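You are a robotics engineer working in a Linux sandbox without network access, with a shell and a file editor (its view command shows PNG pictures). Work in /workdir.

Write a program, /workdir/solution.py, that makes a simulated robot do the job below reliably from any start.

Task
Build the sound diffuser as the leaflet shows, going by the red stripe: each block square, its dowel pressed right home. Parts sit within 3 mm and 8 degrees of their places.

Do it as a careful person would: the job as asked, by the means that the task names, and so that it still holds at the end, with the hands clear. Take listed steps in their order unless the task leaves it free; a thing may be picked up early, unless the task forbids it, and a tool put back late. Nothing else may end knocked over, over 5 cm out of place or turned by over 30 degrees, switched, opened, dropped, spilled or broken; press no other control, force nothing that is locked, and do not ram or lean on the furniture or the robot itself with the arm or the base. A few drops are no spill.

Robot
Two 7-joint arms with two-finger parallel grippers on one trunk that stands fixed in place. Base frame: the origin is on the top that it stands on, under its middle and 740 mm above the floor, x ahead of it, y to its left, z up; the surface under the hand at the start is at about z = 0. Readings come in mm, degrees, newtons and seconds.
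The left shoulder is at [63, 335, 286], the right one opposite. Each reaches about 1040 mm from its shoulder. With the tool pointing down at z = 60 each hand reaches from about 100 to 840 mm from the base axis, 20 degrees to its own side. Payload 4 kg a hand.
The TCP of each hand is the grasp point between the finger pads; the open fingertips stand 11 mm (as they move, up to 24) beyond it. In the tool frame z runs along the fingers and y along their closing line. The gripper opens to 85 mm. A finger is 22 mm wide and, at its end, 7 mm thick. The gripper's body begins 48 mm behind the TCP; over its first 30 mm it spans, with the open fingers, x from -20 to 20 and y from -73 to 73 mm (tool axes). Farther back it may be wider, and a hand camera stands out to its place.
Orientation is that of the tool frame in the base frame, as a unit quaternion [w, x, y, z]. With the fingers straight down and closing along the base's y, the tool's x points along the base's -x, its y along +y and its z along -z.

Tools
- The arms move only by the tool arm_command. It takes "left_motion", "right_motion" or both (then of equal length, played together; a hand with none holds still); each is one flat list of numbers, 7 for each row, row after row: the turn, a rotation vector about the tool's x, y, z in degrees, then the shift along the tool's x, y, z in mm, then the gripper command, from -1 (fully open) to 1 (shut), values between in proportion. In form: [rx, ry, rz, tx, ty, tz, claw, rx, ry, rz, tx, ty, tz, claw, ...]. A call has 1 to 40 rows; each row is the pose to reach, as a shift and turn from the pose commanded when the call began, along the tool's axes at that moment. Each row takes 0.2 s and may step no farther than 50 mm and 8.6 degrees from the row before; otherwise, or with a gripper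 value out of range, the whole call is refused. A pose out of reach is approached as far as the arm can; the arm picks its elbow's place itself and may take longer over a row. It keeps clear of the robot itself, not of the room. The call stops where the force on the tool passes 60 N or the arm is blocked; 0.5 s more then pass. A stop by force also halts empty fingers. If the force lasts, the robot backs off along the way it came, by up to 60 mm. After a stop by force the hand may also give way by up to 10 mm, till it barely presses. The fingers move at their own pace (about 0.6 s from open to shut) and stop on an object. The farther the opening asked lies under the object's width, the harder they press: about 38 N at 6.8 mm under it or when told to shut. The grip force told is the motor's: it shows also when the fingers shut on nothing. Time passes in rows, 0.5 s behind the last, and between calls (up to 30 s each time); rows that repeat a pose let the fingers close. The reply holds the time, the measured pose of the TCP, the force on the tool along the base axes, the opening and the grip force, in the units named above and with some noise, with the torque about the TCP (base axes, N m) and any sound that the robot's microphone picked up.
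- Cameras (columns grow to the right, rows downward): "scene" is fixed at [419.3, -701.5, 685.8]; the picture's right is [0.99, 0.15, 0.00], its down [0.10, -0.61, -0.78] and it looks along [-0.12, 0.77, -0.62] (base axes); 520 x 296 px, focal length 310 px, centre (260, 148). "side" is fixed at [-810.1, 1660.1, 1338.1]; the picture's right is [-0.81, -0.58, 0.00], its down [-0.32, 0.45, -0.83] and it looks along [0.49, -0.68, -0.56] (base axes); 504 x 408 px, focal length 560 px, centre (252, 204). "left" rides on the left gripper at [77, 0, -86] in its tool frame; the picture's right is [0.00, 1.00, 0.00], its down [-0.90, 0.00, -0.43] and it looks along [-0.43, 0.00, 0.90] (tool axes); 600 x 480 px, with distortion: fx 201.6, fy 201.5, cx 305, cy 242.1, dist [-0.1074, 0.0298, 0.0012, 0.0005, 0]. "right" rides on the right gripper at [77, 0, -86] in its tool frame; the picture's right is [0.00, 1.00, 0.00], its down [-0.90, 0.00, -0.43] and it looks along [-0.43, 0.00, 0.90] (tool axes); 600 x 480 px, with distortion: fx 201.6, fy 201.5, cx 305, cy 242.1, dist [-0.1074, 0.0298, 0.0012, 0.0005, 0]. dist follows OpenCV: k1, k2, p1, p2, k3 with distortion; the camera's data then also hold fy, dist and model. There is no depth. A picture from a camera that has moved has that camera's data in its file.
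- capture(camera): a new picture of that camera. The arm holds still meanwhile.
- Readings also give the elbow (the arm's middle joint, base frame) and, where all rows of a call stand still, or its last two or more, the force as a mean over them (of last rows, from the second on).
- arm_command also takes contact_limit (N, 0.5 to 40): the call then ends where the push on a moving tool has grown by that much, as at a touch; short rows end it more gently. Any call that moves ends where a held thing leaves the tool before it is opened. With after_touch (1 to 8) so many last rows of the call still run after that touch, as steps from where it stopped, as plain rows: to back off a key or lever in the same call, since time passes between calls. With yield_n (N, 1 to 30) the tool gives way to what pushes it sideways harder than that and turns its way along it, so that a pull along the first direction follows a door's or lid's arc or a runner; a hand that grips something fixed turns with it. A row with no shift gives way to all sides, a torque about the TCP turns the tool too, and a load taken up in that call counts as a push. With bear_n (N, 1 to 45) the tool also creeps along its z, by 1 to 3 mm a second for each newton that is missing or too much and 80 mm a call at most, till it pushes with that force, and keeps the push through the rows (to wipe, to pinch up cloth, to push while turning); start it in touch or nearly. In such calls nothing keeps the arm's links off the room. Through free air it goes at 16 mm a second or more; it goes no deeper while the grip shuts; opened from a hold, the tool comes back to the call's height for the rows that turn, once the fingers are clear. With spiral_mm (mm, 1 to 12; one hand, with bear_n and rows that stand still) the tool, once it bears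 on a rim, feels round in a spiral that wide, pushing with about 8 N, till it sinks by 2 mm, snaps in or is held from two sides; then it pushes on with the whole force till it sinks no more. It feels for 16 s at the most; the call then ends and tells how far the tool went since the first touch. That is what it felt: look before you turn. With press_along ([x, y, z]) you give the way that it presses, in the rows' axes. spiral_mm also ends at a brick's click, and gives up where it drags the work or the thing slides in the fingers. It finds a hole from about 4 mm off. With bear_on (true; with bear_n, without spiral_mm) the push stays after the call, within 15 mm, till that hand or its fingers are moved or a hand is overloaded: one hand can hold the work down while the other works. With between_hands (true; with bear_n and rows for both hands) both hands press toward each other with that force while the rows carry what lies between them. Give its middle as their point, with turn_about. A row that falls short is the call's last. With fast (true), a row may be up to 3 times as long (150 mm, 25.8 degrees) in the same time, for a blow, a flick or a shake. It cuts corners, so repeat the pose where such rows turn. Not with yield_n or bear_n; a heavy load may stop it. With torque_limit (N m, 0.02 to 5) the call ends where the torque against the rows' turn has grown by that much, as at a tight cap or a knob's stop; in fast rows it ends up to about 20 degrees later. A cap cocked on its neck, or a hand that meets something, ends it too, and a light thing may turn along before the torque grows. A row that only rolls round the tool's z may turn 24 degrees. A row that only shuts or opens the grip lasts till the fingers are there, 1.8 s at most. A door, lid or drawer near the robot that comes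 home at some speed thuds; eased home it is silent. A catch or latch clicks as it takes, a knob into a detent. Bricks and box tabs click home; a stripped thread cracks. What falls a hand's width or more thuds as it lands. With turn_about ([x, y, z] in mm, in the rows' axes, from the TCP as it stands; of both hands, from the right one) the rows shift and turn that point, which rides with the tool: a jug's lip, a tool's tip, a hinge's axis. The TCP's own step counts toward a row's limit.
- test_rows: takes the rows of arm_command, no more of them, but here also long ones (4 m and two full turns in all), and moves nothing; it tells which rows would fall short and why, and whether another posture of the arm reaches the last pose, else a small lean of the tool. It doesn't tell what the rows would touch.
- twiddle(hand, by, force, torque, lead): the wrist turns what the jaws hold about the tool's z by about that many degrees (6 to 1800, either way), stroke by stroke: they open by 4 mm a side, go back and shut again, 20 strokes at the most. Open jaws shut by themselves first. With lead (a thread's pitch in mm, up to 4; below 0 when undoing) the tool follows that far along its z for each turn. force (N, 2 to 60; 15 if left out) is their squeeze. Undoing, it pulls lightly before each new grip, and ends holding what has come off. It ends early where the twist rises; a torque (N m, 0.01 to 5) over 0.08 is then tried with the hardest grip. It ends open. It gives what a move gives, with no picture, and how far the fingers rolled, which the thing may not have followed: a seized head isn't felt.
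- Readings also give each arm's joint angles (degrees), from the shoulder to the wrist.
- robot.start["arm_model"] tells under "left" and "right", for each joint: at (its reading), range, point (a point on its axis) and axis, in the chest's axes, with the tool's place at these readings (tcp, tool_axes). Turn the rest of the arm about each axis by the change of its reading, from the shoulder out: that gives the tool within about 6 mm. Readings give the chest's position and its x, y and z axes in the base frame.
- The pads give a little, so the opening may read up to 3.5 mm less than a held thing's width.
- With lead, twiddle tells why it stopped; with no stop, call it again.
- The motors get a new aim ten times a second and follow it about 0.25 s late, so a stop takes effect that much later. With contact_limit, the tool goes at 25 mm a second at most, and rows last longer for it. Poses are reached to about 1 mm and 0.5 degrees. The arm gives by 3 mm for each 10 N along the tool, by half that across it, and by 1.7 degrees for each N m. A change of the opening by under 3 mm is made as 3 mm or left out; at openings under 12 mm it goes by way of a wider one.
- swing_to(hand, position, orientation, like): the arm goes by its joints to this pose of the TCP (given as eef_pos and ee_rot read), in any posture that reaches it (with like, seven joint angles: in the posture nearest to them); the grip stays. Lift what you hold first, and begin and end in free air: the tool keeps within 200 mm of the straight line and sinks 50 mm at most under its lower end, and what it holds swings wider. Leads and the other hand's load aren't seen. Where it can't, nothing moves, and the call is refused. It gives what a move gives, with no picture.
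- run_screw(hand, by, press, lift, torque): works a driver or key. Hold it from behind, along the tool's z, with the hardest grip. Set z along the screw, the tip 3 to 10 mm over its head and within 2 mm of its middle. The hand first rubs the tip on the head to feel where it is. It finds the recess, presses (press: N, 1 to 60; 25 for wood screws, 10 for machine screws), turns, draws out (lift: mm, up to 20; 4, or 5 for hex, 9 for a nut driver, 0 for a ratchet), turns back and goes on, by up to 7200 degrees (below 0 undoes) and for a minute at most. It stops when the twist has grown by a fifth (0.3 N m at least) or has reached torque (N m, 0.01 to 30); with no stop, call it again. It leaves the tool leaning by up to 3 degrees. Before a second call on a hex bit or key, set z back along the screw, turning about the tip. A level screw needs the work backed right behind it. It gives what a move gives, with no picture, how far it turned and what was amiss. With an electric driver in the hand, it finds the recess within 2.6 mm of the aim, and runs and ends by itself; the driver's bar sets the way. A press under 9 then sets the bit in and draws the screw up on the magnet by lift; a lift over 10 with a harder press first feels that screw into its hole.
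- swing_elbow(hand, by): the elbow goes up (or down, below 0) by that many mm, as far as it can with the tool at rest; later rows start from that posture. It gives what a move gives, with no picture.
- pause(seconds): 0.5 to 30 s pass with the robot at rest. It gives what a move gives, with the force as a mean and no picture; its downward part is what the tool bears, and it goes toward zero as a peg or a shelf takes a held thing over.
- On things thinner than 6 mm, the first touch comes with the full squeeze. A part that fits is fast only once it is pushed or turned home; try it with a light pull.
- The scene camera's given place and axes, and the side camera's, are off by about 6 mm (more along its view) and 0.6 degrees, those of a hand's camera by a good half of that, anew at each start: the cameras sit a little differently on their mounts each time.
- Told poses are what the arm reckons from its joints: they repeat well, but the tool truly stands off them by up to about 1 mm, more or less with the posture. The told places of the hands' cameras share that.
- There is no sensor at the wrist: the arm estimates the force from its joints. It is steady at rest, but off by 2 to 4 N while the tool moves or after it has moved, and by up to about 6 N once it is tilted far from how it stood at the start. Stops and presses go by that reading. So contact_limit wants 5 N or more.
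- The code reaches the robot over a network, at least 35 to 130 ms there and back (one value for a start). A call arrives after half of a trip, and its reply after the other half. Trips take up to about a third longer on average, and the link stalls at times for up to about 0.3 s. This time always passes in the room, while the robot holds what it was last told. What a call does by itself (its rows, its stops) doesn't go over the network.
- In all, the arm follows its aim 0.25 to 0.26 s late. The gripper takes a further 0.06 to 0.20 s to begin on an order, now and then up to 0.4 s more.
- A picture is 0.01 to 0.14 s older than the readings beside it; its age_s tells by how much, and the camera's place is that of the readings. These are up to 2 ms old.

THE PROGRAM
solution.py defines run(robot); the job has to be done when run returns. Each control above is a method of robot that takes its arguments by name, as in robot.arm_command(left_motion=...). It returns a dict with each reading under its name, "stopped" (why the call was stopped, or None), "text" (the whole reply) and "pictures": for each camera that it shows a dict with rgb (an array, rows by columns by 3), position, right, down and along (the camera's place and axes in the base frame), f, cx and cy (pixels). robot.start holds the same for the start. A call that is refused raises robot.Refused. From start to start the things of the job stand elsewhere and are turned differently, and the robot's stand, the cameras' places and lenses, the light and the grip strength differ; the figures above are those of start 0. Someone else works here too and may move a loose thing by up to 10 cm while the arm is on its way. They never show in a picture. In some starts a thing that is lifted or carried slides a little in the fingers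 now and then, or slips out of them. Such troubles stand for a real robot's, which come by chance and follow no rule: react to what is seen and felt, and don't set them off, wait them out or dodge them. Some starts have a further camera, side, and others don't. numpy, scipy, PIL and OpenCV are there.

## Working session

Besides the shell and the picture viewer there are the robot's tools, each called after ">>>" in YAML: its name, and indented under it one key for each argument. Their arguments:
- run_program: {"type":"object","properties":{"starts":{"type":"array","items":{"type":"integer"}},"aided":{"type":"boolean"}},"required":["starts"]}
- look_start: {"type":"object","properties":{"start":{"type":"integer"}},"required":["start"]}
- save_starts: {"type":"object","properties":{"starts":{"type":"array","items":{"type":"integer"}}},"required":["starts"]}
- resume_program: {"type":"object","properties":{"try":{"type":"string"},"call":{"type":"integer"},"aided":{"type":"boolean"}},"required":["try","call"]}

Start 0 reads:
time: 0.0
left_eef_pos: [443.4, 443.0, 243.3]
left_ee_rot: [0.0, 0.0, 1.0, 0.001]
left_wrist_force: [0.0, 0.0, 0.0]
left_ft_torque: [0.0, 0.0, 0.0]
left_opening: 85.2
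left_finger_force: 0.1
left_joint angles: [32.1, 27.3, 71.0, 101.4, -27.2, 71.2, -133.8]
left_elbow: [233.1, 233.0, 657.0]
right_eef_pos: [373.0, 50.7, 333.9]
right_ee_rot: [0.0, 0.0, 1.0, 0.001]
right_wrist_force: [0.0, 0.0, 0.0]
right_ft_torque: [0.0, 0.0, 0.0]
right_opening: 85.2
right_finger_force: 0.1
right_joint angles: [50.5, 25.1, 0.2, 69.1, -0.1, 85.7, 129.7]
right_elbow: [178.0, -195.1, 667.2]
chest position: [-0.2, -0.1, 285.7]
chest axes: [[1.0, -0.0002, 0.0], [0.0002, 1.0, 0.0], [0.0, 0.0, 1.0]]
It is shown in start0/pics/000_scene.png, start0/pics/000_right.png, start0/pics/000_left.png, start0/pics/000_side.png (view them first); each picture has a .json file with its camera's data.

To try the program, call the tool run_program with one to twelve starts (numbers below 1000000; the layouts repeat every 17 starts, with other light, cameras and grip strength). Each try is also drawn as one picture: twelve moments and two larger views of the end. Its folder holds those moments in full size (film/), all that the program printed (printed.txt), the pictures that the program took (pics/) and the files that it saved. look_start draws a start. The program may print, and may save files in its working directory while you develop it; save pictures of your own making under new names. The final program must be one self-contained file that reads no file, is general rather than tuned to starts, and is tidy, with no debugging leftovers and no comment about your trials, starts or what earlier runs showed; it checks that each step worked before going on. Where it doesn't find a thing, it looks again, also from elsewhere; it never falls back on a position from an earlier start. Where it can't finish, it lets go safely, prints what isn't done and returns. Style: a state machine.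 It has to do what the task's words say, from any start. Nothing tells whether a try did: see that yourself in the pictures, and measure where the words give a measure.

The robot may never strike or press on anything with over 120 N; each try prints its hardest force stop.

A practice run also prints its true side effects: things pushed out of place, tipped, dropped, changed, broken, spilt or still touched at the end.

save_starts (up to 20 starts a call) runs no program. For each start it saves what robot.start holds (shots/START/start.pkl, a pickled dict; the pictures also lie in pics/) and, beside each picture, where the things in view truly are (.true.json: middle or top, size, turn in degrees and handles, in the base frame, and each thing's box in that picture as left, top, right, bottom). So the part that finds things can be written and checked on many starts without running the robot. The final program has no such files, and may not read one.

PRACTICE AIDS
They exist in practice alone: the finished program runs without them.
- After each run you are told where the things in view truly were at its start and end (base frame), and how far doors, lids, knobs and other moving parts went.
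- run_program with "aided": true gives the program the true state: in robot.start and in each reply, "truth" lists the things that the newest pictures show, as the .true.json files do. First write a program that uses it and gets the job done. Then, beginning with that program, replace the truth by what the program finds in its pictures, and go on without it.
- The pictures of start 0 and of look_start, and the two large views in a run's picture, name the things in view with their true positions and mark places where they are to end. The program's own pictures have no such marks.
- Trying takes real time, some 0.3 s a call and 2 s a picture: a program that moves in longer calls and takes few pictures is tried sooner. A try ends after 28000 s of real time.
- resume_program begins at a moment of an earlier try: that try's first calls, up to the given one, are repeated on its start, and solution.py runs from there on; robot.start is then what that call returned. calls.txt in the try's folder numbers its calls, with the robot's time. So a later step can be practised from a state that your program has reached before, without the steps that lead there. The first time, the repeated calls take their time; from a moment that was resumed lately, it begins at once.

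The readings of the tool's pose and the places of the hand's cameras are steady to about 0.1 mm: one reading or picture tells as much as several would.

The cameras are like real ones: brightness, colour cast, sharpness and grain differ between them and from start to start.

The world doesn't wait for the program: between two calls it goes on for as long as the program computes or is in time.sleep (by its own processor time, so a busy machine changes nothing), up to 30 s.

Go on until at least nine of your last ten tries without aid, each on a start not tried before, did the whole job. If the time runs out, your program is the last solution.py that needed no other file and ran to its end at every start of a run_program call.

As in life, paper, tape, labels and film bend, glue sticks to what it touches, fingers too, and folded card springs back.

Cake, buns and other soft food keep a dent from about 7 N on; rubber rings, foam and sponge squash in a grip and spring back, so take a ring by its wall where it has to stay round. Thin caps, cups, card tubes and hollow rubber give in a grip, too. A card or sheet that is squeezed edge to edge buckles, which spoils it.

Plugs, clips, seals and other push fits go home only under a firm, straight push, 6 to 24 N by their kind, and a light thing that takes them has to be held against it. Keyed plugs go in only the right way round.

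```bash
cd /workdir; ls -laR . | head -50; cat start0/pics/*.json; nproc; free -g
```

```text
.:
total 16
drwxr-xr-x  4 agent agent 4096 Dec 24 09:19 .
drwxr-xr-x 22 root  root  4096 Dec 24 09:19 ..
drwxr-xr-x  2 agent agent 4096 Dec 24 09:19 pics
drwxr-xr-x  3 agent agent 4096 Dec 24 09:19 start0

./pics:
total 8
drwxr-xr-x 2 agent agent 4096 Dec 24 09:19 .
drwxr-xr-x 4 agent agent 4096 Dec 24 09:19 ..

./start0:
total 12
drwxr-xr-x 3 agent agent 4096 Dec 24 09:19 .
drwxr-xr-x 4 agent agent 4096 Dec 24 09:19 ..
drwxr-xr-x 2 agent agent 4096 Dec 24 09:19 pics

./start0/pics:
total 1464
drwxr-xr-x 2 agent agent   4096 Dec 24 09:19 .
drwxr-xr-x 3 agent agent   4096 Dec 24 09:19 ..
-rw-r--r-- 1 agent agent    270 Jan  1  1970 000_left.json
-rw-r--r-- 1 agent agent 368334 Jan  1  1970 000_left.png
-rw-r--r-- 1 agent agent    269 Jan  1  1970 000_right.json
-rw-r--r-- 1 agent agent 473272 Jan  1  1970 000_right.png
-rw-r--r-- 1 agent agent    194 Jan  1  1970 000_scene.json
-rw-r--r-- 1 agent agent 233104 Jan  1  1970 000_scene.png
-rw-r--r-- 1 agent agent    197 Jan  1  1970 000_side.json
-rw-r--r-- 1 agent agent 393263 Jan  1  1970 000_side.png
{"position": [366.1, 443.9, 329.8], "right": [-0.0017, 1.0, 0.0016], "down": [0.9025, 0.0009, 0.4307], "along": [0.4307, 0.0021, -0.9025], "f": 201.6, "cx": 305.0, "cy": 242.1, "fy": 201.5, "dist": [-0.1074, 0.0298, 0.0012, 0.0005, 0], "model": "radial", "age_s": 0.136}{"position": [295.2, 50.8, 419.6], "right": [-0.0024, 1.0, 0.0012], "down": [0.9023, 0.0017, 0.4312], "along": [0.4312, 0.0021, -0.9023], "f": 201.6, "cx": 305.0, "cy": 242.1, "fy": 201.5, "dist": [-0.1074, 0.0298, 0.0012, 0.0005, 0], "model": "radial", "age_s": 0.116}{"position": [419.3, -701.5, 685.8], "right": [0.9879, 0.1549, 0.0], "down": [0.0962, -0.614, -0.7834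], "along": [-0.1213, 0.7739, -0.6215], "f": 309.8, "cx": 260.0, "cy": 148.0, "age_s": 0.123}{"position": [-810.1, 1660.1, 1338.1], "right": [-0.812, -0.5837, 0.0], "down": [-0.3244, 0.4513, -0.8313], "along": [0.4852, -0.675, -0.5558], "f": 560.5, "cx": 252.0, "cy": 204.0, "age_s": 0.123}2
               total        used        free      shared  buff/cache   available
Mem:               3           0           3           0           0           3
Swap:              0           0           0
```

View /workdir/start0/pics/000_scene.png

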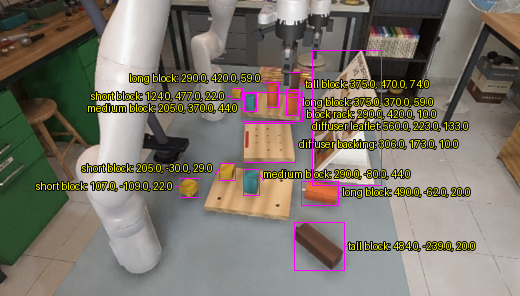

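View /workdir/start0/pics/000_right.png

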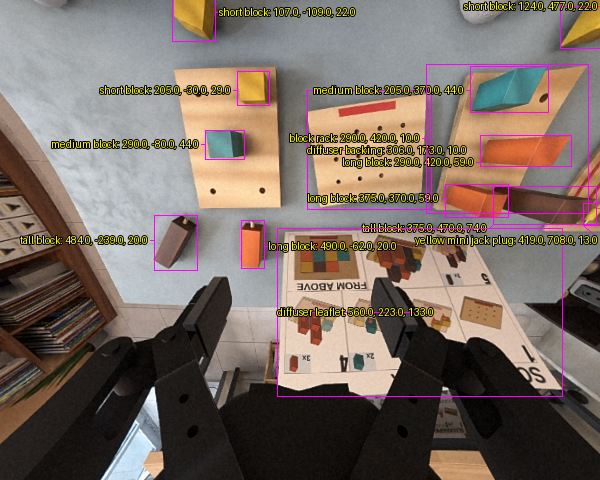

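View /workdir/start0/pics/000_left.png

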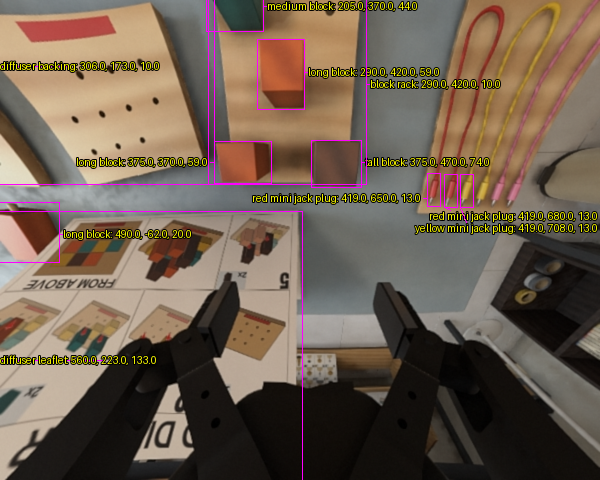

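View /workdir/start0/pics/000_side.png

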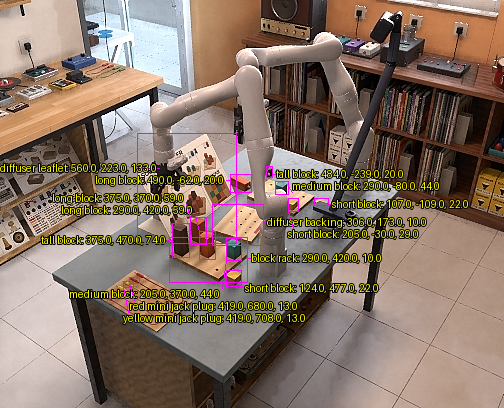

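>>> save_starts:
  starts: [0,1,2,3,4,5,6,7,8,9,10,11,12,13,14,15,16,17,18,19]

```text
shots/0: start.pkl, pics/000_scene.true.json, pics/000_right.true.json, pics/000_left.true.json, pics/000_side.true.json
shots/1: start.pkl, pics/000_scene.true.json, pics/000_right.true.json, pics/000_left.true.json, pics/000_side.true.json
shots/2: start.pkl, pics/000_scene.true.json, pics/000_right.true.json, pics/000_left.true.json, pics/000_side.true.json
shots/3: start.pkl, pics/000_scene.true.json, pics/000_right.true.json, pics/000_left.true.json, pics/000_side.true.json
shots/4: start.pkl, pics/000_scene.true.json, pics/000_right.true.json, pics/000_left.true.json, pics/000_side.true.json
shots/5: start.pkl, pics/000_scene.true.json, pics/000_right.true.json, pics/000_left.true.json, pics/000_side.true.json
shots/6: start.pkl, pics/000_scene.true.json, pics/000_right.true.json, pics/000_left.true.json, pics/000_side.true.json
shots/7: start.pkl, pics/000_scene.true.json, pics/000_right.true.json, pics/000_left.true.json, pics/000_side.true.json
shots/8: start.pkl, pics/000_scene.true.json, pics/000_right.true.json, pics/000_left.true.json, pics/000_side.true.json
shots/9: start.pkl, pics/000_scene.true.json, pics/000_right.true.json, pics/000_left.true.json, pics/000_side.true.json
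shots/10: start.pkl, pics/000_scene.true.json, pics/000_right.true.json, pics/000_left.true.json, pics/000_side.true.json
shots/11: start.pkl, pics/000_scene.true.json, pics/000_right.true.json, pics/000_left.true.json, pics/000_side.true.json
shots/12: start.pkl, pics/000_scene.true.json, pics/000_right.true.json, pics/000_left.true.json, pics/000_side.true.json
shots/13: start.pkl, pics/000_scene.true.json, pics/000_right.true.json, pics/000_left.true.json, pics/000_side.true.json
shots/14: start.pkl, pics/000_scene.true.json, pics/000_right.true.json, pics/000_left.true.json, pics/000_side.true.json
shots/15: start.pkl, pics/000_scene.true.json, pics/000_right.true.json, pics/000_left.true.json, pics/000_side.true.json
shots/16: start.pkl, pics/000_scene.true.json, pics/000_right.true.json, pics/000_left.true.json, pics/000_side.true.json
shots/17: start.pkl, pics/000_scene.true.json, pics/000_right.true.json, pics/000_left.true.json, pics/000_side.true.json
shots/18: start.pkl, pics/000_scene.true.json, pics/000_right.true.json, pics/000_left.true.json, pics/000_side.true.json
shots/19: start.pkl, pics/000_scene.true.json, pics/000_right.true.json, pics/000_left.true.json, pics/000_side.true.json
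```

```bash
cd /workdir; ls shots/0 shots/0/pics; cat shots/0/pics/000_scene.true.json; echo; cat shots/0/pics/000_right.true.json; python3 -c "
import pickle
s=pickle.load(open('shots/0/start.pkl','rb'))
for k,v in s.items():
    if k=='pictures':
        for c,p in v.items():
            print(c,{a:(b if a!='rgb' else b.shape) for a,b in p.items()})
    else: print(k,repr(v))
import sys,cv2,scipy,numpy;print(sys.version,cv2.__version__,scipy.__version__,numpy.__version__)
"; pip list 2>/dev/null; which gcc g++ cc
```

```text
shots/0:
pics
start.pkl

shots/0/pics:
000_left.json
000_left.png
000_left.true.json
000_right.json
000_right.png
000_right.true.json
000_scene.json
000_scene.png
000_scene.true.json
000_side.json
000_side.png
000_side.true.json
{"time_s": 0.0, "things": [{"name": "diffuser backing", "centre": [306.0, 173.0, 10.0], "size": [208.0, 174.0, 20.0], "yaw": -80.0, "tilt": 0, "foot_top_z": [0.0, 20.0], "box": [243, 123, 295, 162]}, {"name": "long block", "centre": [290.0, 420.0, 59.0], "size": [40.0, 40.0, 103.0], "yaw": -90.0, "tilt": 0, "foot_top_z": [7.0, 110.0], "box": [267, 82, 278, 107]}, {"name": "tall block", "centre": [375.0, 470.0, 74.0], "size": [40.0, 40.0, 133.0], "yaw": -90.0, "tilt": 0, "foot_top_z": [7.0, 140.0], "box": [289, 72, 301, 97]}, {"name": "short block", "centre": [124.0, 477.0, 22.0], "size": [40.0, 40.0, 43.0], "yaw": 89.0, "tilt": 0, "foot_top_z": [0.0, 43.0], "box": [231, 88, 242, 99]}, {"name": "medium block", "centre": [205.0, 370.0, 44.0], "size": [40.0, 40.0, 73.0], "yaw": -90.0, "tilt": 0, "foot_top_z": [7.0, 80.0], "box": [244, 93, 256, 111]}, {"name": "short block", "centre": [107.0, -109.0, 22.0], "size": [40.0, 40.0, 43.0], "yaw": -110.0, "tilt": 0, "foot_top_z": [0.0, 43.0], "box": [179, 178, 199, 197]}, {"name":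 "medium block", "centre": [290.0, -80.0, 44.0], "size": [40.0, 40.0, 73.0], "yaw": -90.0, "tilt": 0, "foot_top_z": [7.0, 80.0], "box": [243, 169, 259, 195]}, {"name": "long block", "centre": [375.0, 370.0, 59.0], "size": [40.0, 40.0, 103.0], "yaw": -90.0, "tilt": 0, "foot_top_z": [7.0, 110.0], "box": [286, 89, 298, 115]}, {"name": "short block", "centre": [205.0, -30.0, 29.0], "size": [40.0, 40.0, 43.0], "yaw": -90.0, "tilt": 0, "foot_top_z": [7.0, 50.0], "box": [219, 163, 235, 180]}, {"name": "tall block", "centre": [484.0, -239.0, 20.0], "size": [40.0, 40.0, 133.0], "yaw": 45.0, "tilt": 90, "foot_top_z": [0.0, 40.0], "box": [294, 222, 344, 270]}, {"name": "long block", "centre": [490.0, -62.0, 20.0], "size": [40.0, 40.0, 103.0], "yaw": -7.0, "tilt": 90, "foot_top_z": [0.0, 40.0], "box": [301, 181, 338, 205]}, {"name": "block rack", "centre": [290.0, 420.0, 10.0], "size": [170.0, 240.0, 20.0], "yaw": -90.0, "tilt": 0, "foot_top_z": [0.0, 20.0], "box": [241, 92, 302, 121]}, {"name": "diffuser leaflet", "centre": [560.0, 223.0, 133.0], "size": [420.0, 193.0, 265.0], "yaw": -89.0, "tilt": 0, "foot_top_z": [0.0, 265.0], "box": [312, 50, 381, 185]}, {"name": "red mini jack plug", "centre": [419.0, 650.0, 13.0], "size": [11.0, 11.0, 50.0], "yaw": -90.0, "tilt": 90, "foot_top_z": [8.0, 19.0]}, {"name": "red mini jack plug", "centre": [419.0, 680.0, 13.0], "size": [11.0, 11.0, 50.0], "yaw": -90.0, "tilt": 90, "foot_top_z": [8.0, 19.0]}, {"name": "yellow mini jack plug", "centre": [419.0, 708.0, 13.0], "size": [11.0, 11.0, 50.0], "yaw": -90.0, "tilt": 90, "foot_top_z": [8.0, 19.0]}]}
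{"time_s": 0.0, "things": [{"name": "diffuser backing", "centre": [306.0, 173.0, 10.0], "size": [208.0, 174.0, 20.0], "yaw": -80.0, "tilt": 0, "foot_top_z": [0.0, 20.0], "box": [307, 90, 431, 209]}, {"name": "long block", "centre": [290.0, 420.0, 59.0], "size": [40.0, 40.0, 103.0], "yaw": -90.0, "tilt": 0, "foot_top_z": [7.0, 110.0], "box": [480, 135, 571, 166]}, {"name": "tall block", "centre": [375.0, 470.0, 74.0], "size": [40.0, 40.0, 133.0], "yaw": -90.0, "tilt": 0, "foot_top_z": [7.0, 140.0], "box": [493, 186, 596, 224]}, {"name": "short block", "centre": [124.0, 477.0, 22.0], "size": [40.0, 40.0, 43.0], "yaw": 89.0, "tilt": 0, "foot_top_z": [0.0, 43.0], "box": [560, -58, 705, 48]}, {"name": "medium block", "centre": [205.0, 370.0, 44.0], "size": [40.0, 40.0, 73.0], "yaw": -90.0, "tilt": 0, "foot_top_z": [7.0, 80.0], "box": [470, 66, 548, 112]}, {"name": "short block", "centre": [107.0, -109.0, 22.0], "size": [40.0, 40.0, 43.0], "yaw": -110.0, "tilt": 0, "foot_top_z": [0.0, 43.0], "box": [172, -17, 215, 41]}, {"name": "medium block", "centre": [290.0, -80.0, 44.0], "size": [40.0, 40.0, 73.0], "yaw": -90.0, "tilt": 0, "foot_top_z": [7.0, 80.0], "box": [205, 130, 244, 159]}, {"name": "long block", "centre": [375.0, 370.0, 59.0], "size": [40.0, 40.0, 103.0], "yaw": -90.0, "tilt": 0, "foot_top_z": [7.0, 110.0], "box": [445, 184, 508, 217]}, {"name": "short block", "centre": [205.0, -30.0, 29.0], "size": [40.0, 40.0, 43.0], "yaw": -90.0, "tilt": 0, "foot_top_z": [7.0, 50.0], "box": [237, 71, 269, 105]}, {"name": "tall block", "centre": [484.0, -239.0, 20.0], "size": [40.0, 40.0, 133.0], "yaw": 45.0, "tilt": 90, "foot_top_z": [0.0, 40.0], "box": [154, 215, 197, 270]}, {"name": "long block", "centre": [490.0, -62.0, 20.0], "size": [40.0, 40.0, 103.0], "yaw": -7.0, "tilt":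 90, "foot_top_z": [0.0, 40.0], "box": [241, 220, 264, 268]}, {"name": "block rack", "centre": [290.0, 420.0, 10.0], "size": [170.0, 240.0, 20.0], "yaw": -90.0, "tilt": 0, "foot_top_z": [0.0, 20.0], "box": [426, 64, 588, 213]}, {"name": "diffuser leaflet", "centre": [560.0, 223.0, 133.0], "size": [420.0, 193.0, 265.0], "yaw": -89.0, "tilt": 0, "foot_top_z": [0.0, 265.0], "box": [277, 228, 562, 396]}, {"name": "red mini jack plug", "centre": [419.0, 650.0, 13.0], "size": [11.0, 11.0, 50.0], "yaw": -90.0, "tilt": 90, "foot_top_z": [8.0, 19.0]}, {"name": "red mini jack plug", "centre": [419.0, 680.0, 13.0], "size": [11.0, 11.0, 50.0], "yaw": -90.0, "tilt": 90, "foot_top_z": [8.0, 19.0]}, {"name": "yellow mini jack plug", "centre": [419.0, 708.0, 13.0], "size": [11.0, 11.0, 50.0], "yaw": -90.0, "tilt": 90, "foot_top_z": [8.0, 19.0], "box": [583, 203, 604, 225]}]}stopped None
text 'time: 0.0\nleft_eef_pos: [443.4, 443.0, 243.3]\nleft_ee_rot: [0.0, 0.0, 1.0, 0.001]\nleft_wrist_force: [0.0, 0.0, 0.0]\nleft_ft_torque: [0.0, 0.0, 0.0]\nleft_opening: 85.2\nleft_finger_force: 0.1\nleft_joint angles: [32.1, 27.3, 71.0, 101.4, -27.2, 71.2, -133.8]\nleft_elbow: [233.1, 233.0, 657.0]\nright_eef_pos: [373.0, 50.7, 333.9]\nright_ee_rot: [0.0, 0.0, 1.0, 0.001]\nright_wrist_force: [0.0, 0.0, 0.0]\nright_ft_torque: [0.0, 0.0, 0.0]\nright_opening: 85.2\nright_finger_force: 0.1\nright_joint angles: [50.5, 25.1, 0.2, 69.1, -0.1, 85.7, 129.7]\nright_elbow: [178.0, -195.1, 667.2]\nchest position: [-0.2, -0.1, 285.7]\nchest axes: [[1.0, -0.0002, 0.0], [0.0002, 1.0, 0.0], [0.0, 0.0, 1.0]]'
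time 0.0
left_eef_pos [443.4, 443.0, 243.3]
left_ee_rot [0.0, 0.0, 1.0, 0.001]
left_wrist_force [0.0, 0.0, 0.0]
left_ft_torque [0.0, 0.0, 0.0]
left_opening 85.2
left_finger_force 0.1
left_joint angles [32.1, 27.3, 71.0, 101.4, -27.2, 71.2, -133.8]
left_elbow [233.1, 233.0, 657.0]
right_eef_pos [373.0, 50.7, 333.9]
right_ee_rot [0.0, 0.0, 1.0, 0.001]
right_wrist_force [0.0, 0.0, 0.0]
right_ft_torque [0.0, 0.0, 0.0]
right_opening 85.2
right_finger_force 0.1
right_joint angles [50.5, 25.1, 0.2, 69.1, -0.1, 85.7, 129.7]
right_elbow [178.0, -195.1, 667.2]
chest position [-0.2, -0.1, 285.7]
chest axes [[1.0, -0.0002, 0.0], [0.0002, 1.0, 0.0], [0.0, 0.0, 1.0]]
scene {'position': array([ 419.3, -701.5,  685.8]), 'right': array([0.9879, 0.1549, 0.    ]), 'down': array([ 0.0962, -0.614 , -0.7834]), 'along': array([-0.1213,  0.7739, -0.6215]), 'f': 309.8, 'cx': 260.0, 'cy': 148.0, 'age_s': 0.123, 'rgb': (296, 520, 3)}
right {'position': array([295.2,  50.8, 419.6]), 'right': array([-0.0024,  1.    ,  0.0012]), 'down': array([0.9023, 0.0017, 0.4312]), 'along': array([ 0.4312,  0.0021, -0.9023]), 'f': 201.6, 'cx': 305.0, 'cy': 242.1, 'fy': 201.5, 'dist': array([-0.1074,  0.0298,  0.0012,  0.0005,  0.    ]), 'model': 'radial', 'age_s': 0.116, 'rgb': (480, 600, 3)}
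left {'position': array([366.1, 443.9, 329.8]), 'right': array([-0.0017,  1.    ,  0.0016]), 'down': array([9.025e-01, 9.000e-04, 4.307e-01]), 'along': array([ 0.4307,  0.0021, -0.9025]), 'f': 201.6, 'cx': 305.0, 'cy': 242.1, 'fy': 201.5, 'dist': array([-0.1074,  0.0298,  0.0012,  0.0005,  0.    ]), 'model': 'radial', 'age_s': 0.136, 'rgb': (480, 600, 3)}
side {'position': array([-810.1, 1660.1, 1338.1]), 'right': array([-0.812 , -0.5837,  0.    ]), 'down': array([-0.3244,  0.4513, -0.8313]), 'along': array([ 0.4852, -0.675 , -0.5558]), 'f': 560.5, 'cx': 252.0, 'cy': 204.0, 'age_s': 0.123, 'rgb': (408, 504, 3)}
arm_model {'left': {'at': [32.06, 27.33, 70.99, 101.38, -27.23, 71.16, -133.83], 'range': [[-175.0, 175.0], [-126.0, 126.0], [-175.0, 175.0], [2.0, 145.0], [-175.0, 175.0], [-117.0, 117.0], [-175.0, 175.0]], 'point': [[60.0, 330.0, -128.3], [62.9, 334.6, 0.0], [148.1, 288.7, 186.9], [233.4, 232.8, 371.1], [373.5, 370.6, 301.2], [443.1, 442.8, 267.1], [443.2, 442.9, 99.6]], 'axis': [[0.0, 0.0, -1.0], [0.5308, 0.8475, 0.0], [0.3891, -0.2437, 0.8884], [-0.5389, 0.7219, 0.4341], [0.6556, 0.683, -0.3219], [-0.7212, 0.6927, 0.001], [0.0, 0.0015, -1.0]], 'slides': [False, False, False, False, False, False, False], 'tcp': [443.2, 443.1, -42.4], 'tool_axes': [[-1.0, 0.0003, 0.0], [0.0003, 1.0, 0.0015], [0.0, 0.0015, -1.0]]}, 'right': {'at': [50.54, 25.14, 0.19, 69.13, -0.1, 85.67, 129.67], 'range': [[-175.0, 175.0], [-126.0, 126.0], [-175.0, 175.0], [2.0, 145.0], [-175.0, 175.0], [-117.0, 117.0], [-175.0, 175.0]], 'point': [[60.0, -330.0, -128.3], [64.1, -333.4, 0.0], [125.9, -268.5, 190.5], [177.8, -195.4, 380.9], [305.5, -31.3, 365.4], [372.8, 50.2, 357.5], [372.7, 50.5, 190.0]], 'axis': [[0.0, 0.0, 1.0], [-0.772, 0.6356, 0.0], [-0.2701, -0.328, -0.9052], [-0.7701, 0.6379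, -0.0014], [-0.6363, -0.7679, 0.0744], [-0.77, 0.6381, 0.0004], [-0.0004, -0.0011, 1.0]], 'slides': [False, False, False, False, False, False, False], 'tcp': [372.8, 50.6, 48.0], 'tool_axes': [[-1.0, -0.0005, -0.0004], [-0.0005, 1.0, 0.0011], [0.0004, 0.0011, -1.0]]}}
3.13.15 (main, Aug  5 2026, 12:25:43) [GCC 15.3.0] 4.12.0 1.16.1 2.3.5which: no gcc in (/usr/local/sbin:/usr/local/bin:/usr/sbin:/usr/bin:/sbin:/bin)
which: no g++ in (/usr/local/sbin:/usr/local/bin:/usr/sbin:/usr/bin:/sbin:/bin)
which: no cc in (/usr/local/sbin:/usr/local/bin:/usr/sbin:/usr/bin:/sbin:/bin)
```

```bash
cd /workdir; cat > summ.py <<'E'
import json,glob,pickle,sys
def truth(s):
    T={}
    for f in glob.glob(f'shots/{s}/pics/*.true.json'):
        for t in json.load(open(f))['things']:
            T[(t['name'],tuple(t.get('centre',t.get('top',[]))))]=t
    return list(T.values())
if __name__=='__main__':
  for s in range(20):
    st=pickle.load(open(f'shots/{s}/start.pkl','rb'))
    print('==',s,st['left_eef_pos'],st['right_eef_pos'],st['chest position'],list(st['pictures']),st['pictures']['scene']['position'],st['pictures']['right']['f'],st['pictures']['right']['rgb'].shape)
    for t in sorted(truth(s),key=lambda t:t['name']):
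        if 'plug' in t['name']: continue
        print('  ',t['name'][:20],[int(v) for v in t.get('centre',[])],[int(v) for v in t['size']] if not t['name'].endswith('block') else '',int(t['yaw']),t['tilt'],end=';')
    print()
E
python3 summ.py
```

```text
== 0 [443.4, 443.0, 243.3] [373.0, 50.7, 333.9] [-0.2, -0.1, 285.7] ['scene', 'right', 'left', 'side'] [ 419.3 -701.5  685.8] 201.6 (480, 600, 3)
   block rack [290, 420, 10] [170, 240, 20] -90 0;   diffuser backing [306, 173, 10] [208, 174, 20] -80 0;   diffuser leaflet [560, 223, 133] [420, 193, 265] -89 0;   long block [290, 420, 59]  -90 0;   long block [375, 370, 59]  -90 0;   long block [490, -62, 20]  -7 90;   medium block [205, 370, 44]  -90 0;   medium block [290, -80, 44]  -90 0;   short block [124, 477, 22]  89 0;   short block [107, -109, 22]  -110 0;   short block [205, -30, 29]  -90 0;   tall block [375, 470, 74]  -90 0;   tall block [484, -239, 20]  45 90;
== 1 [450.6, -91.3, 263.8] [466.1, -559.2, 287.0] [0.0, 0.0, 285.8] ['scene', 'right', 'left', 'side'] [-100.9  -22.4  798.5] 201.6 (480, 600, 3)
   block rack [289, 123, 10] [170, 240, 20] -95 0;   block stand [290, -380, 10] [170, 240, 20] -90 0;   diffuser backing [312, -171, 10] [208, 174, 20] 14 0;   diffuser leaflet [566, -73, 133] [420, 193, 265] -93 0;   long block [289, 123, 59]  -95 0;   long block [455, 71, 40]  88 49;   long block [375, -330, 59]  -90 0;   medium block [200, 81, 44]  -95 0;   medium block [290, -380, 44]  -90 0;   short block [57, 112, 22]  -104 0;   short block [124, -487, 22]  -13 0;   short block [205, -330, 29]  -90 0;   tall block [379, 165, 74]  -95 0;   tall block [497, -417, 20]  -89 90;
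== 2 [543.7, 3.7, 333.9] [495.3, -565.6, 251.9] [0.0, 0.2, 285.6] ['scene', 'right', 'left', 'side'] [ -602.8 -1723.6  1446.4] 201.6 (480, 600, 3)
   block rack [290, 120, 10] [170, 240, 20] -90 0;   block stand [290, -380, 10] [170, 240, 20] -90 0;   diffuser backing [292, -121, 10] [208, 174, 20] -110 0;   diffuser leaflet [576, -162, 133] [420, 193, 265] -89 0;   long block [290, 120, 59]  -90 0;   long block [492, 109, 20]  103 90;   long block [461, -304, 40]  178 48;   medium block [205, 70, 44]  -90 0;   medium block [290, -380, 44]  -90 0;   short block [107, 192, 22]  -141 0;   short block [110, -468, 22]  30 0;   short block [208, -248, 20]  177 90;   tall block [374, 309, 26]  -88 83;   tall block [375, -430, 74]  -90 0;
== 3 [542.8, -32.0, 305.1] [391.8, -377.1, 312.9] [0.1, -0.2, 285.9] ['scene', 'right', 'left', 'side'] [ 670.5 -626.6  766.7] 201.6 (480, 600, 3)
   block rack [290, 120, 10] [170, 240, 20] -90 0;   block stand [299, -384, 10] [170, 240, 20] -83 0;   diffuser backing [314, -132, 10] [208, 174, 20] -111 0;   diffuser leaflet [557, -134, 133] [420, 193, 265] -89 0;   long block [290, 120, 59]  -90 0;   long block [375, 70, 59]  -90 0;   long block [378, -324, 59]  -83 0;   medium block [205, 70, 44]  -90 0;   medium block [299, -384, 44]  -83 0;   short block [139, 190, 20]  -112 90;   short block [90, -453, 22]  -17 0;   short block [209, -344, 29]  -83 0;   tall block [492, 246, 20]  119 90;   tall block [389, -424, 74]  -83 0;
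== 4 [543.4, -8.8, 329.0] [534.7, -478.0, 275.8] [-0.2, 0.2, 285.8] ['scene', 'right', 'left', 'side'] [-126.5 -715.1 1257.1] 201.6 (480, 600, 3)
   block rack [290, 170, 10] [170, 240, 20] -90 0;   block stand [289, -331, 10] [170, 240, 20] -86 0;   diffuser backing [302, -81, 10] [208, 174, 20] -57 0;   diffuser leaflet [574, -66, 133] [420, 193, 265] -90 0;   long block [290, 170, 59]  -90 0;   long block [477, 198, 20]  -45 90;   long block [370, -275, 59]  -86 0;   medium block [205, 120, 44]  -90 0;   medium block [289, -331, 44]  -86 0;   short block [94, 221, 22]  -164 0;   short block [158, -385, 21]  42 31;   short block [201, -287, 29]  -86 0;   tall block [291, 335, 25]  92 84;   tall block [492, -387, 20]  92 90;
== 5 [423.6, 424.1, 266.9] [375.2, 25.5, 273.4] [0.0, 0.0, 285.7] ['scene', 'right', 'left', 'side'] [-393.5 -565.6  882.9] 201.6 (480, 600, 3)
   block rack [290, 420, 10] [170, 240, 20] -90 0;   block stand [310, -83, 10] [170, 240, 20] -92 0;   diffuser backing [294, 181, 10] [208, 174, 20] 80 0;   diffuser leaflet [560, 147, 133] [420, 193, 265] -92 0;   long block [290, 420, 59]  -90 0;   long block [375, 370, 59]  -90 0;   long block [411, 75, 20]  -23 90;   medium block [205, 370, 44]  -90 0;   medium block [310, -83, 44]  -92 0;   short block [85, 475, 22]  170 0;   short block [93, -112, 22]  13 0;   short block [227, -30, 29]  -92 0;   tall block [375, 470, 74]  -90 0;   tall block [393, -136, 74]  -92 0;
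== 6 [376.2, 4.4, 257.7] [489.4, -429.3, 289.9] [0.0, 0.1, 285.9] ['scene', 'right', 'left', 'side'] [ 216.8 -859.1  635.2] 201.6 (480, 600, 3)
   block rack [290, 170, 10] [170, 240, 20] -90 0;   block stand [290, -330, 10] [170, 240, 20] -90 0;   diffuser backing [254, -73, 10] [208, 174, 20] -53 0;   diffuser leaflet [547, 20, 133] [420, 193, 265] -89 0;   long block [290, 170, 59]  -90 0;   long block [375, 120, 59]  -90 0;   long block [375, -280, 59]  -90 0;   medium block [205, 120, 44]  -90 0;   medium block [290, -330, 44]  -90 0;   short block [79, 163, 22]  -22 0;   short block [106, -427, 22]  19 0;   short block [205, -280, 29]  -90 0;   tall block [375, 220, 74]  -90 0;   tall block [375, -380, 74]  -90 0;
== 7 [375.0, -33.6, 273.1] [418.3, -417.6, 314.2] [0.1, 0.1, 285.6] ['scene', 'right', 'left', 'side'] [939.   -8.  772.7] 201.6 (480, 600, 3)
   block rack [290, 120, 10] [170, 240, 20] -90 0;   block stand [290, -380, 10] [170, 240, 20] -90 0;   diffuser backing [274, -133, 10] [208, 174, 20] -91 0;   diffuser leaflet [566, -160, 133] [420, 193, 265] -90 0;   long block [290, 120, 59]  -90 0;   long block [353, -3, 34]  89 78;   long block [454, -304, 41]  87 42;   medium block [205, 70, 44]  -90 0;   medium block [290, -380, 44]  -90 0;   short block [65, 180, 22]  73 0;   short block [205, -506, 20]  51 90;   short block [177, -278, 19]  -174 39;   tall block [522, 198, 20]  127 90;   tall block [375, -430, 74]  -90 0;
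== 8 [543.9, 4.6, 338.8] [431.8, -455.2, 350.6] [0.1, 0.1, 285.9] ['scene', 'right', 'left', 'side'] [-139.2  345.2  791.7] 201.6 (480, 600, 3)
   block rack [286, 128, 10] [170, 240, 20] -90 0;   block stand [290, -380, 10] [170, 240, 20] -90 0;   diffuser backing [289, -144, 10] [208, 174, 20] 4 0;   diffuser leaflet [577, -143, 133] [420, 193, 265] -90 0;   long block [286, 128, 59]  -90 0;   long block [371, 78, 59]  -90 0;   long block [438, -238, 20]  74 90;   medium block [201, 78, 44]  -90 0;   medium block [290, -380, 44]  -90 0;   short block [66, 184, 22]  87 0;   short block [116, -421, 22]  45 0;   short block [246, -273, 22]  -89 0;   tall block [371, 178, 74]  -90 0;   tall block [375, -430, 74]  -90 0;
== 9 [538.9, -74.1, 326.7] [430.7, -590.4, 317.3] [0.2, 0.1, 285.7] ['scene', 'right', 'left', 'side'] [ 904.1 -662.9  670.2] 201.6 (480, 600, 3)
   block rack [290, 120, 10] [170, 240, 20] -90 0;   block stand [291, -391, 10] [170, 240, 20] -94 0;   diffuser backing [257, -129, 10] [208, 174, 20] -178 0;   diffuser leaflet [570, -147, 133] [420, 193, 265] -95 0;   long block [290, 120, 59]  -90 0;   long block [375, 70, 59]  -90 0;   long block [379, -346, 59]  -94 0;   medium block [214, -4, 27]  -76 68;   medium block [291, -391, 44]  -94 0;   short block [52, 157, 22]  62 0;   short block [139, -380, 20]  70 90;   short block [209, -336, 29]  -94 0;   tall block [375, 170, 74]  -90 0;   tall block [513, -371, 22]  85 90;
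== 10 [372.6, -48.3, 337.9] [410.1, -440.6, 269.9] [0.1, 0.0, 285.9] ['scene', 'right', 'left', 'side'] [-123.   276.5  925.5] 201.6 (480, 600, 3)
   block rack [282, 110, 10] [170, 240, 20] -95 0;   block stand [290, -380, 10] [170, 240, 20] -90 0;   diffuser backing [225, -117, 10] [208, 174, 20] -90 0;   diffuser leaflet [559, -91, 133] [420, 193, 265] -84 0;   long block [282, 110, 59]  -95 0;   long block [362, 53, 59]  -95 0;   long block [375, -330, 59]  -90 0;   medium block [193, 0, 36]  5 68;   medium block [290, -380, 44]  -90 0;   short block [70, 149, 22]  145 0;   short block [104, -491, 22]  -172 0;   short block [184, -256, 19]  -8 39;   tall block [371, 153, 74]  -95 0;   tall block [469, -532, 20]  22 90;
== 11 [374.5, -26.7, 271.0] [412.6, -472.1, 267.3] [-0.0, -0.2, 286.1] ['scene', 'right', 'left', 'side'] [  19.1 -855.2  686.4] 201.6 (480, 600, 3)
   block rack [290, 120, 10] [170, 240, 20] -90 0;   block stand [290, -380, 10] [170, 240, 20] -90 0;   diffuser backing [321, -170, 10] [208, 174, 20] -5 0;   diffuser leaflet [573, -118, 133] [420, 193, 265] -89 0;   long block [290, 120, 59]  -90 0;   long block [375, 70, 59]  -90 0;   long block [462, -371, 20]  97 90;   medium block [221, -29, 20]  155 90;   medium block [290, -380, 44]  -90 0;   short block [198, 255, 20]  -124 90;   short block [119, -467, 22]  -91 0;   short block [205, -330, 29]  -90 0;   tall block [501, 177, 20]  -104 90;   tall block [507, -421, 20]  103 90;
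== 12 [448.9, 99.7, 302.8] [472.8, -268.7, 317.8] [-0.0, -0.0, 285.7] ['scene', 'right', 'left', 'side'] [249.8 710.7 651.5] 201.6 (480, 600, 3)
   block rack [286, 211, 10] [170, 240, 20] -100 0;   block stand [290, -280, 10] [170, 240, 20] -90 0;   diffuser backing [270, -35, 10] [208, 174, 20] -91 0;   diffuser leaflet [567, -66, 133] [420, 193, 265] -93 0;   long block [286, 211, 59]  -100 0;   long block [361, 147, 59]  -100 0;   long block [453, -219, 42]  87 39;   medium block [213, 102, 28]  175 65;   medium block [290, -280, 44]  -90 0;   short block [176, 301, 28]  139 0;   short block [186, -413, 20]  -180 90;   short block [205, -230, 29]  -90 0;   tall block [500, 253, 20]  80 90;   tall block [499, -316, 20]  101 90;
== 13 [502.4, 207.9, 248.7] [442.6, -125.1, 246.5] [0.1, -0.1, 285.7] ['scene', 'right', 'left', 'side'] [ 326.1 1093.7  820.8] 201.6 (480, 600, 3)
   block rack [273, 282, 10] [170, 240, 20] -90 0;   block stand [290, -230, 10] [170, 240, 20] -90 0;   diffuser backing [303, 42, 10] [208, 174, 20] -64 0;   diffuser leaflet [565, -22, 133] [420, 193, 265] -84 0;   long block [273, 282, 59]  -90 0;   long block [469, 208, 22]  85 90;   long block [375, -180, 59]  -90 0;   medium block [188, 232, 44]  -90 0;   medium block [290, -230, 44]  -90 0;   short block [190, 382, 21]  154 32;   short block [94, -236, 22]  -69 0;   short block [220, -108, 20]  105 90;   tall block [476, 350, 20]  -89 90;   tall block [375, -280, 74]  -90 0;
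== 14 [439.1, 137.4, 329.7] [458.9, -291.6, 250.9] [0.0, -0.0, 285.9] ['scene', 'right', 'left', 'side'] [ 257.6 1095.2  926.4] 201.6 (480, 600, 3)
   block rack [290, 220, 10] [170, 240, 20] -90 0;   block stand [282, -280, 10] [170, 240, 20] -89 0;   diffuser backing [320, -30, 10] [208, 174, 20] 166 0;   diffuser leaflet [575, 85, 133] [420, 193, 265] -89 0;   long block [290, 220, 59]  -90 0;   long block [375, 170, 59]  -90 0;   long block [366, -229, 59]  -89 0;   medium block [205, 170, 44]  -90 0;   medium block [282, -280, 44]  -89 0;   short block [168, 322, 19]  -44 42;   short block [219, -415, 22]  73 0;   short block [196, -232, 29]  -89 0;   tall block [366, 410, 27]  17 83;   tall block [344, -452, 20]  177 90;
== 15 [542.2, -39.9, 328.3] [384.5, -495.8, 350.6] [0.1, -0.1, 286.0] ['scene', 'right', 'left', 'side'] [1185.8 -121.7 1127.1] 201.6 (480, 600, 3)
   block rack [290, 120, 10] [170, 240, 20] -90 0;   block stand [290, -380, 10] [170, 240, 20] -90 0;   diffuser backing [223, -111, 10] [208, 174, 20] -179 0;   diffuser leaflet [562, -178, 133] [420, 193, 265] -96 0;   long block [290, 120, 59]  -90 0;   long block [375, 70, 59]  -90 0;   long block [375, -330, 59]  -90 0;   medium block [205, 70, 44]  -90 0;   medium block [290, -380, 44]  -90 0;   short block [63, 179, 22]  -81 0;   short block [108, -432, 22]  -76 0;   short block [257, -264, 19]  -143 39;   tall block [303, 294, 26]  177 84;   tall block [344, -559, 20]  178 90;
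== 16 [542.9, 16.1, 326.5] [434.4, -457.5, 311.6] [0.0, 0.1, 285.8] ['scene', 'right', 'left', 'side'] [ 304.7 -848.2  863.5] 201.6 (480, 600, 3)
   block rack [290, 120, 10] [170, 240, 20] -90 0;   block stand [290, -380, 10] [170, 240, 20] -90 0;   diffuser backing [253, -91, 10] [208, 174, 20] -15 0;   diffuser leaflet [570, -99, 133] [420, 193, 265] -93 0;   long block [290, 120, 59]  -90 0;   long block [375, 70, 59]  -90 0;   long block [421, -213, 20]  -17 90;   medium block [205, 70, 44]  -90 0;   medium block [290, -380, 44]  -90 0;   short block [111, 206, 22]  -134 0;   short block [126, -505, 22]  -163 0;   short block [199, -263, 20]  169 90;   tall block [396, 305, 29]  -100 80;   tall block [406, -558, 20]  -177 90;
== 17 [465.0, 536.3, 308.1] [376.4, 7.3, 265.7] [-0.1, -0.0, 285.8] ['scene', 'right', 'left', 'side'] [ 838.7 -321.7  828.9] 201.6 (480, 600, 3)
   block stand [290, -80, 10] [170, 240, 20] -90 0;   diffuser backing [306, 173, 10] [208, 174, 20] -80 0;   diffuser leaflet [560, 223, 133] [420, 193, 265] -89 0;   long block [290, 420, 59]  -90 0;   long block [375, 370, 59]  -90 0;   long block [490, -62, 20]  -7 90;   medium block [205, 370, 44]  -90 0;   medium block [290, -80, 44]  -90 0;   short block [124, 477, 22]  89 0;   short block [107, -109, 22]  -110 0;   short block [205, -30, 29]  -90 0;   tall block [375, 470, 74]  -90 0;   tall block [484, -239, 20]  45 90;
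== 18 [375.8, -5.5, 251.9] [432.8, -615.2, 265.4] [-0.0, 0.1, 285.8] ['scene', 'right', 'left', 'side'] [-73.5 182.1 907.7] 201.6 (480, 600, 3)
   block rack [289, 123, 10] [170, 240, 20] -95 0;   block stand [290, -380, 10] [170, 240, 20] -90 0;   diffuser backing [312, -171, 10] [208, 174, 20] 14 0;   diffuser leaflet [566, -73, 133] [420, 193, 265] -93 0;   long block [289, 123, 59]  -95 0;   long block [455, 71, 40]  88 49;   long block [375, -330, 59]  -90 0;   medium block [200, 81, 44]  -95 0;   medium block [290, -380, 44]  -90 0;   short block [57, 112, 22]  -104 0;   short block [124, -487, 22]  -13 0;   short block [205, -330, 29]  -90 0;   tall block [379, 165, 74]  -95 0;   tall block [497, -417, 20]  -89 90;
== 19 [543.4, -12.1, 326.5] [440.7, -409.2, 284.7] [-0.1, -0.0, 285.7] ['scene', 'right', 'left', 'side'] [1308.   -47.6 1479.8] 201.6 (480, 600, 3)
   block rack [290, 120, 10] [170, 240, 20] -90 0;   block stand [290, -380, 10] [170, 240, 20] -90 0;   diffuser backing [292, -121, 10] [208, 174, 20] -110 0;   diffuser leaflet [576, -162, 133] [420, 193, 265] -89 0;   long block [290, 120, 59]  -90 0;   long block [492, 109, 20]  103 90;   long block [461, -304, 40]  178 48;   medium block [205, 70, 44]  -90 0;   medium block [290, -380, 44]  -90 0;   short block [107, 192, 22]  -141 0;   short block [110, -468, 22]  30 0;   short block [208, -248, 20]  177 90;   tall block [374, 309, 26]  -88 83;   tall block [375, -430, 74]  -90 0;
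```

```bash
cd /workdir; mkdir -p v; python3 -c "
import cv2,numpy as np
im=cv2.imread('shots/0/pics/000_right.png')
cv2.imwrite('v/a.png',cv2.resize(im[::-1,::-1],None,fx=2.5,fy=2.5,interpolation=cv2.INTER_CUBIC))
"
```

```text
(no output)
```

View /workdir/v/a.png

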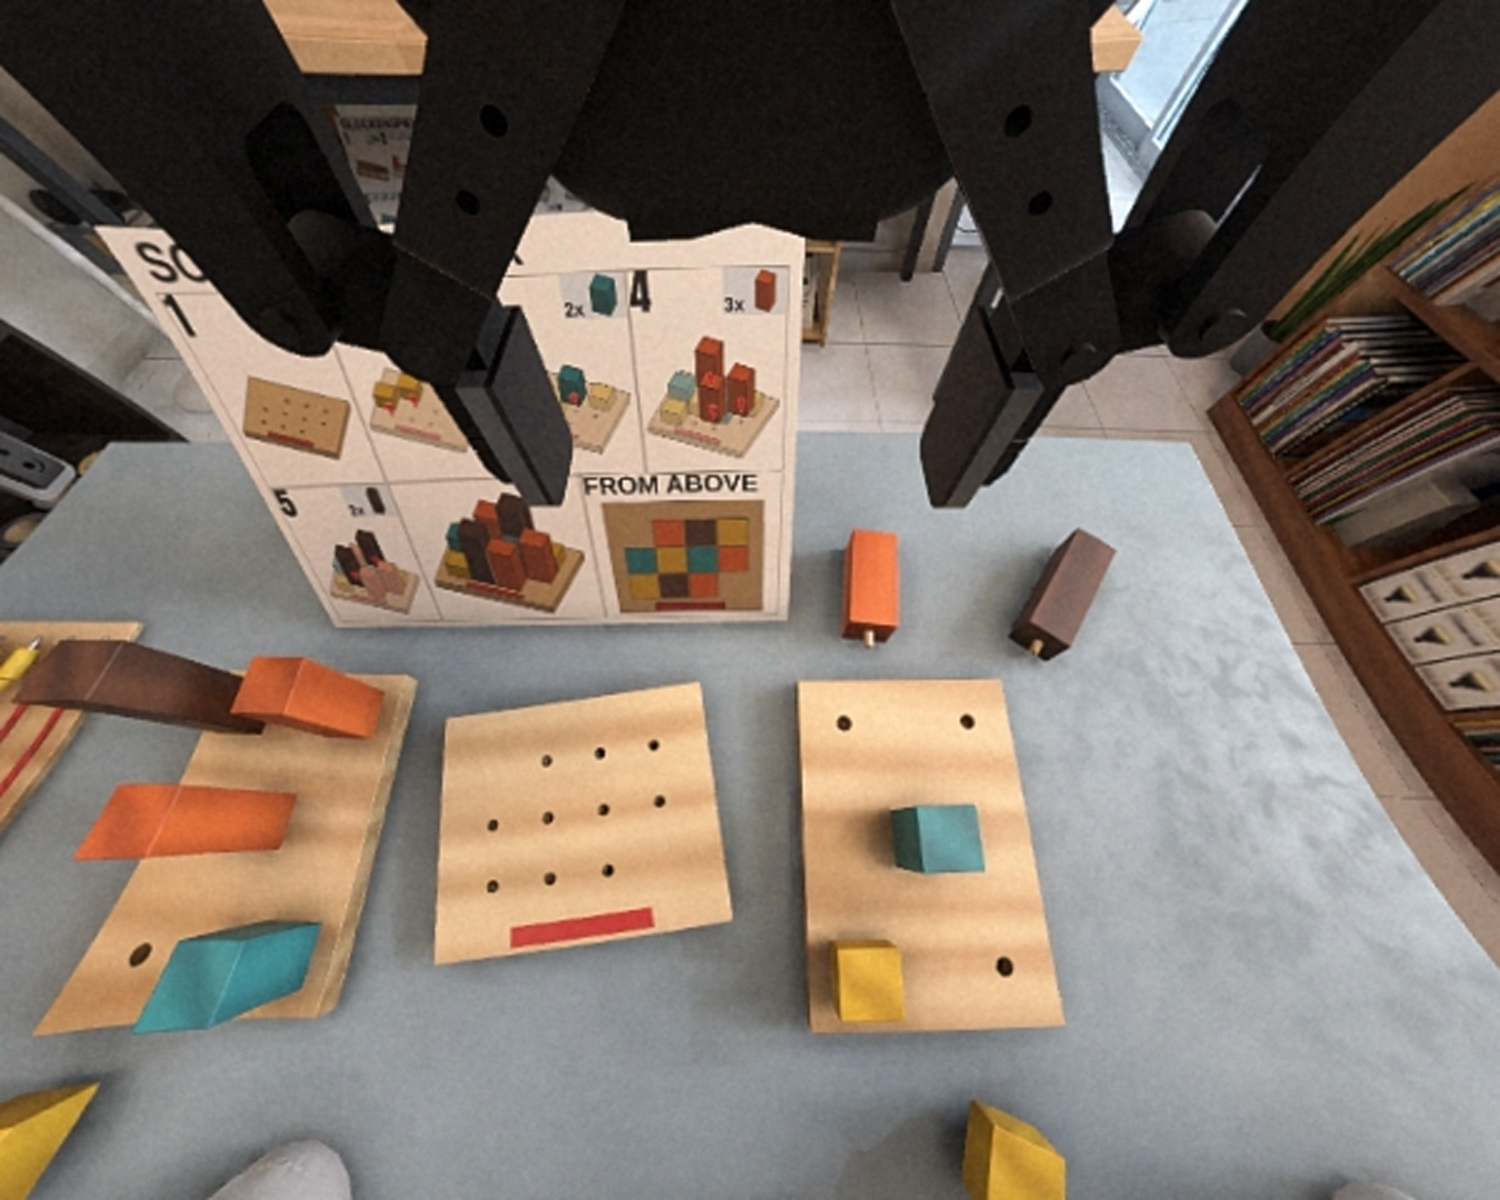

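```bash
cd /workdir; python3 -c "
import cv2,numpy as np
for g in range(0,18,3):
    rows=[]
    for s in range(g,g+3):
        rows.append(np.hstack([cv2.resize(cv2.imread(f'shots/{s}/pics/000_{c}.png')[::-1,::-1][80:],None,fx=1.4,fy=1.4,interpolation=cv2.INTER_CUBIC) for c in ['left','right']]))
    cv2.imwrite(f'v/g{g}.png',np.vstack(rows))
"
```

```text
(no output)
```

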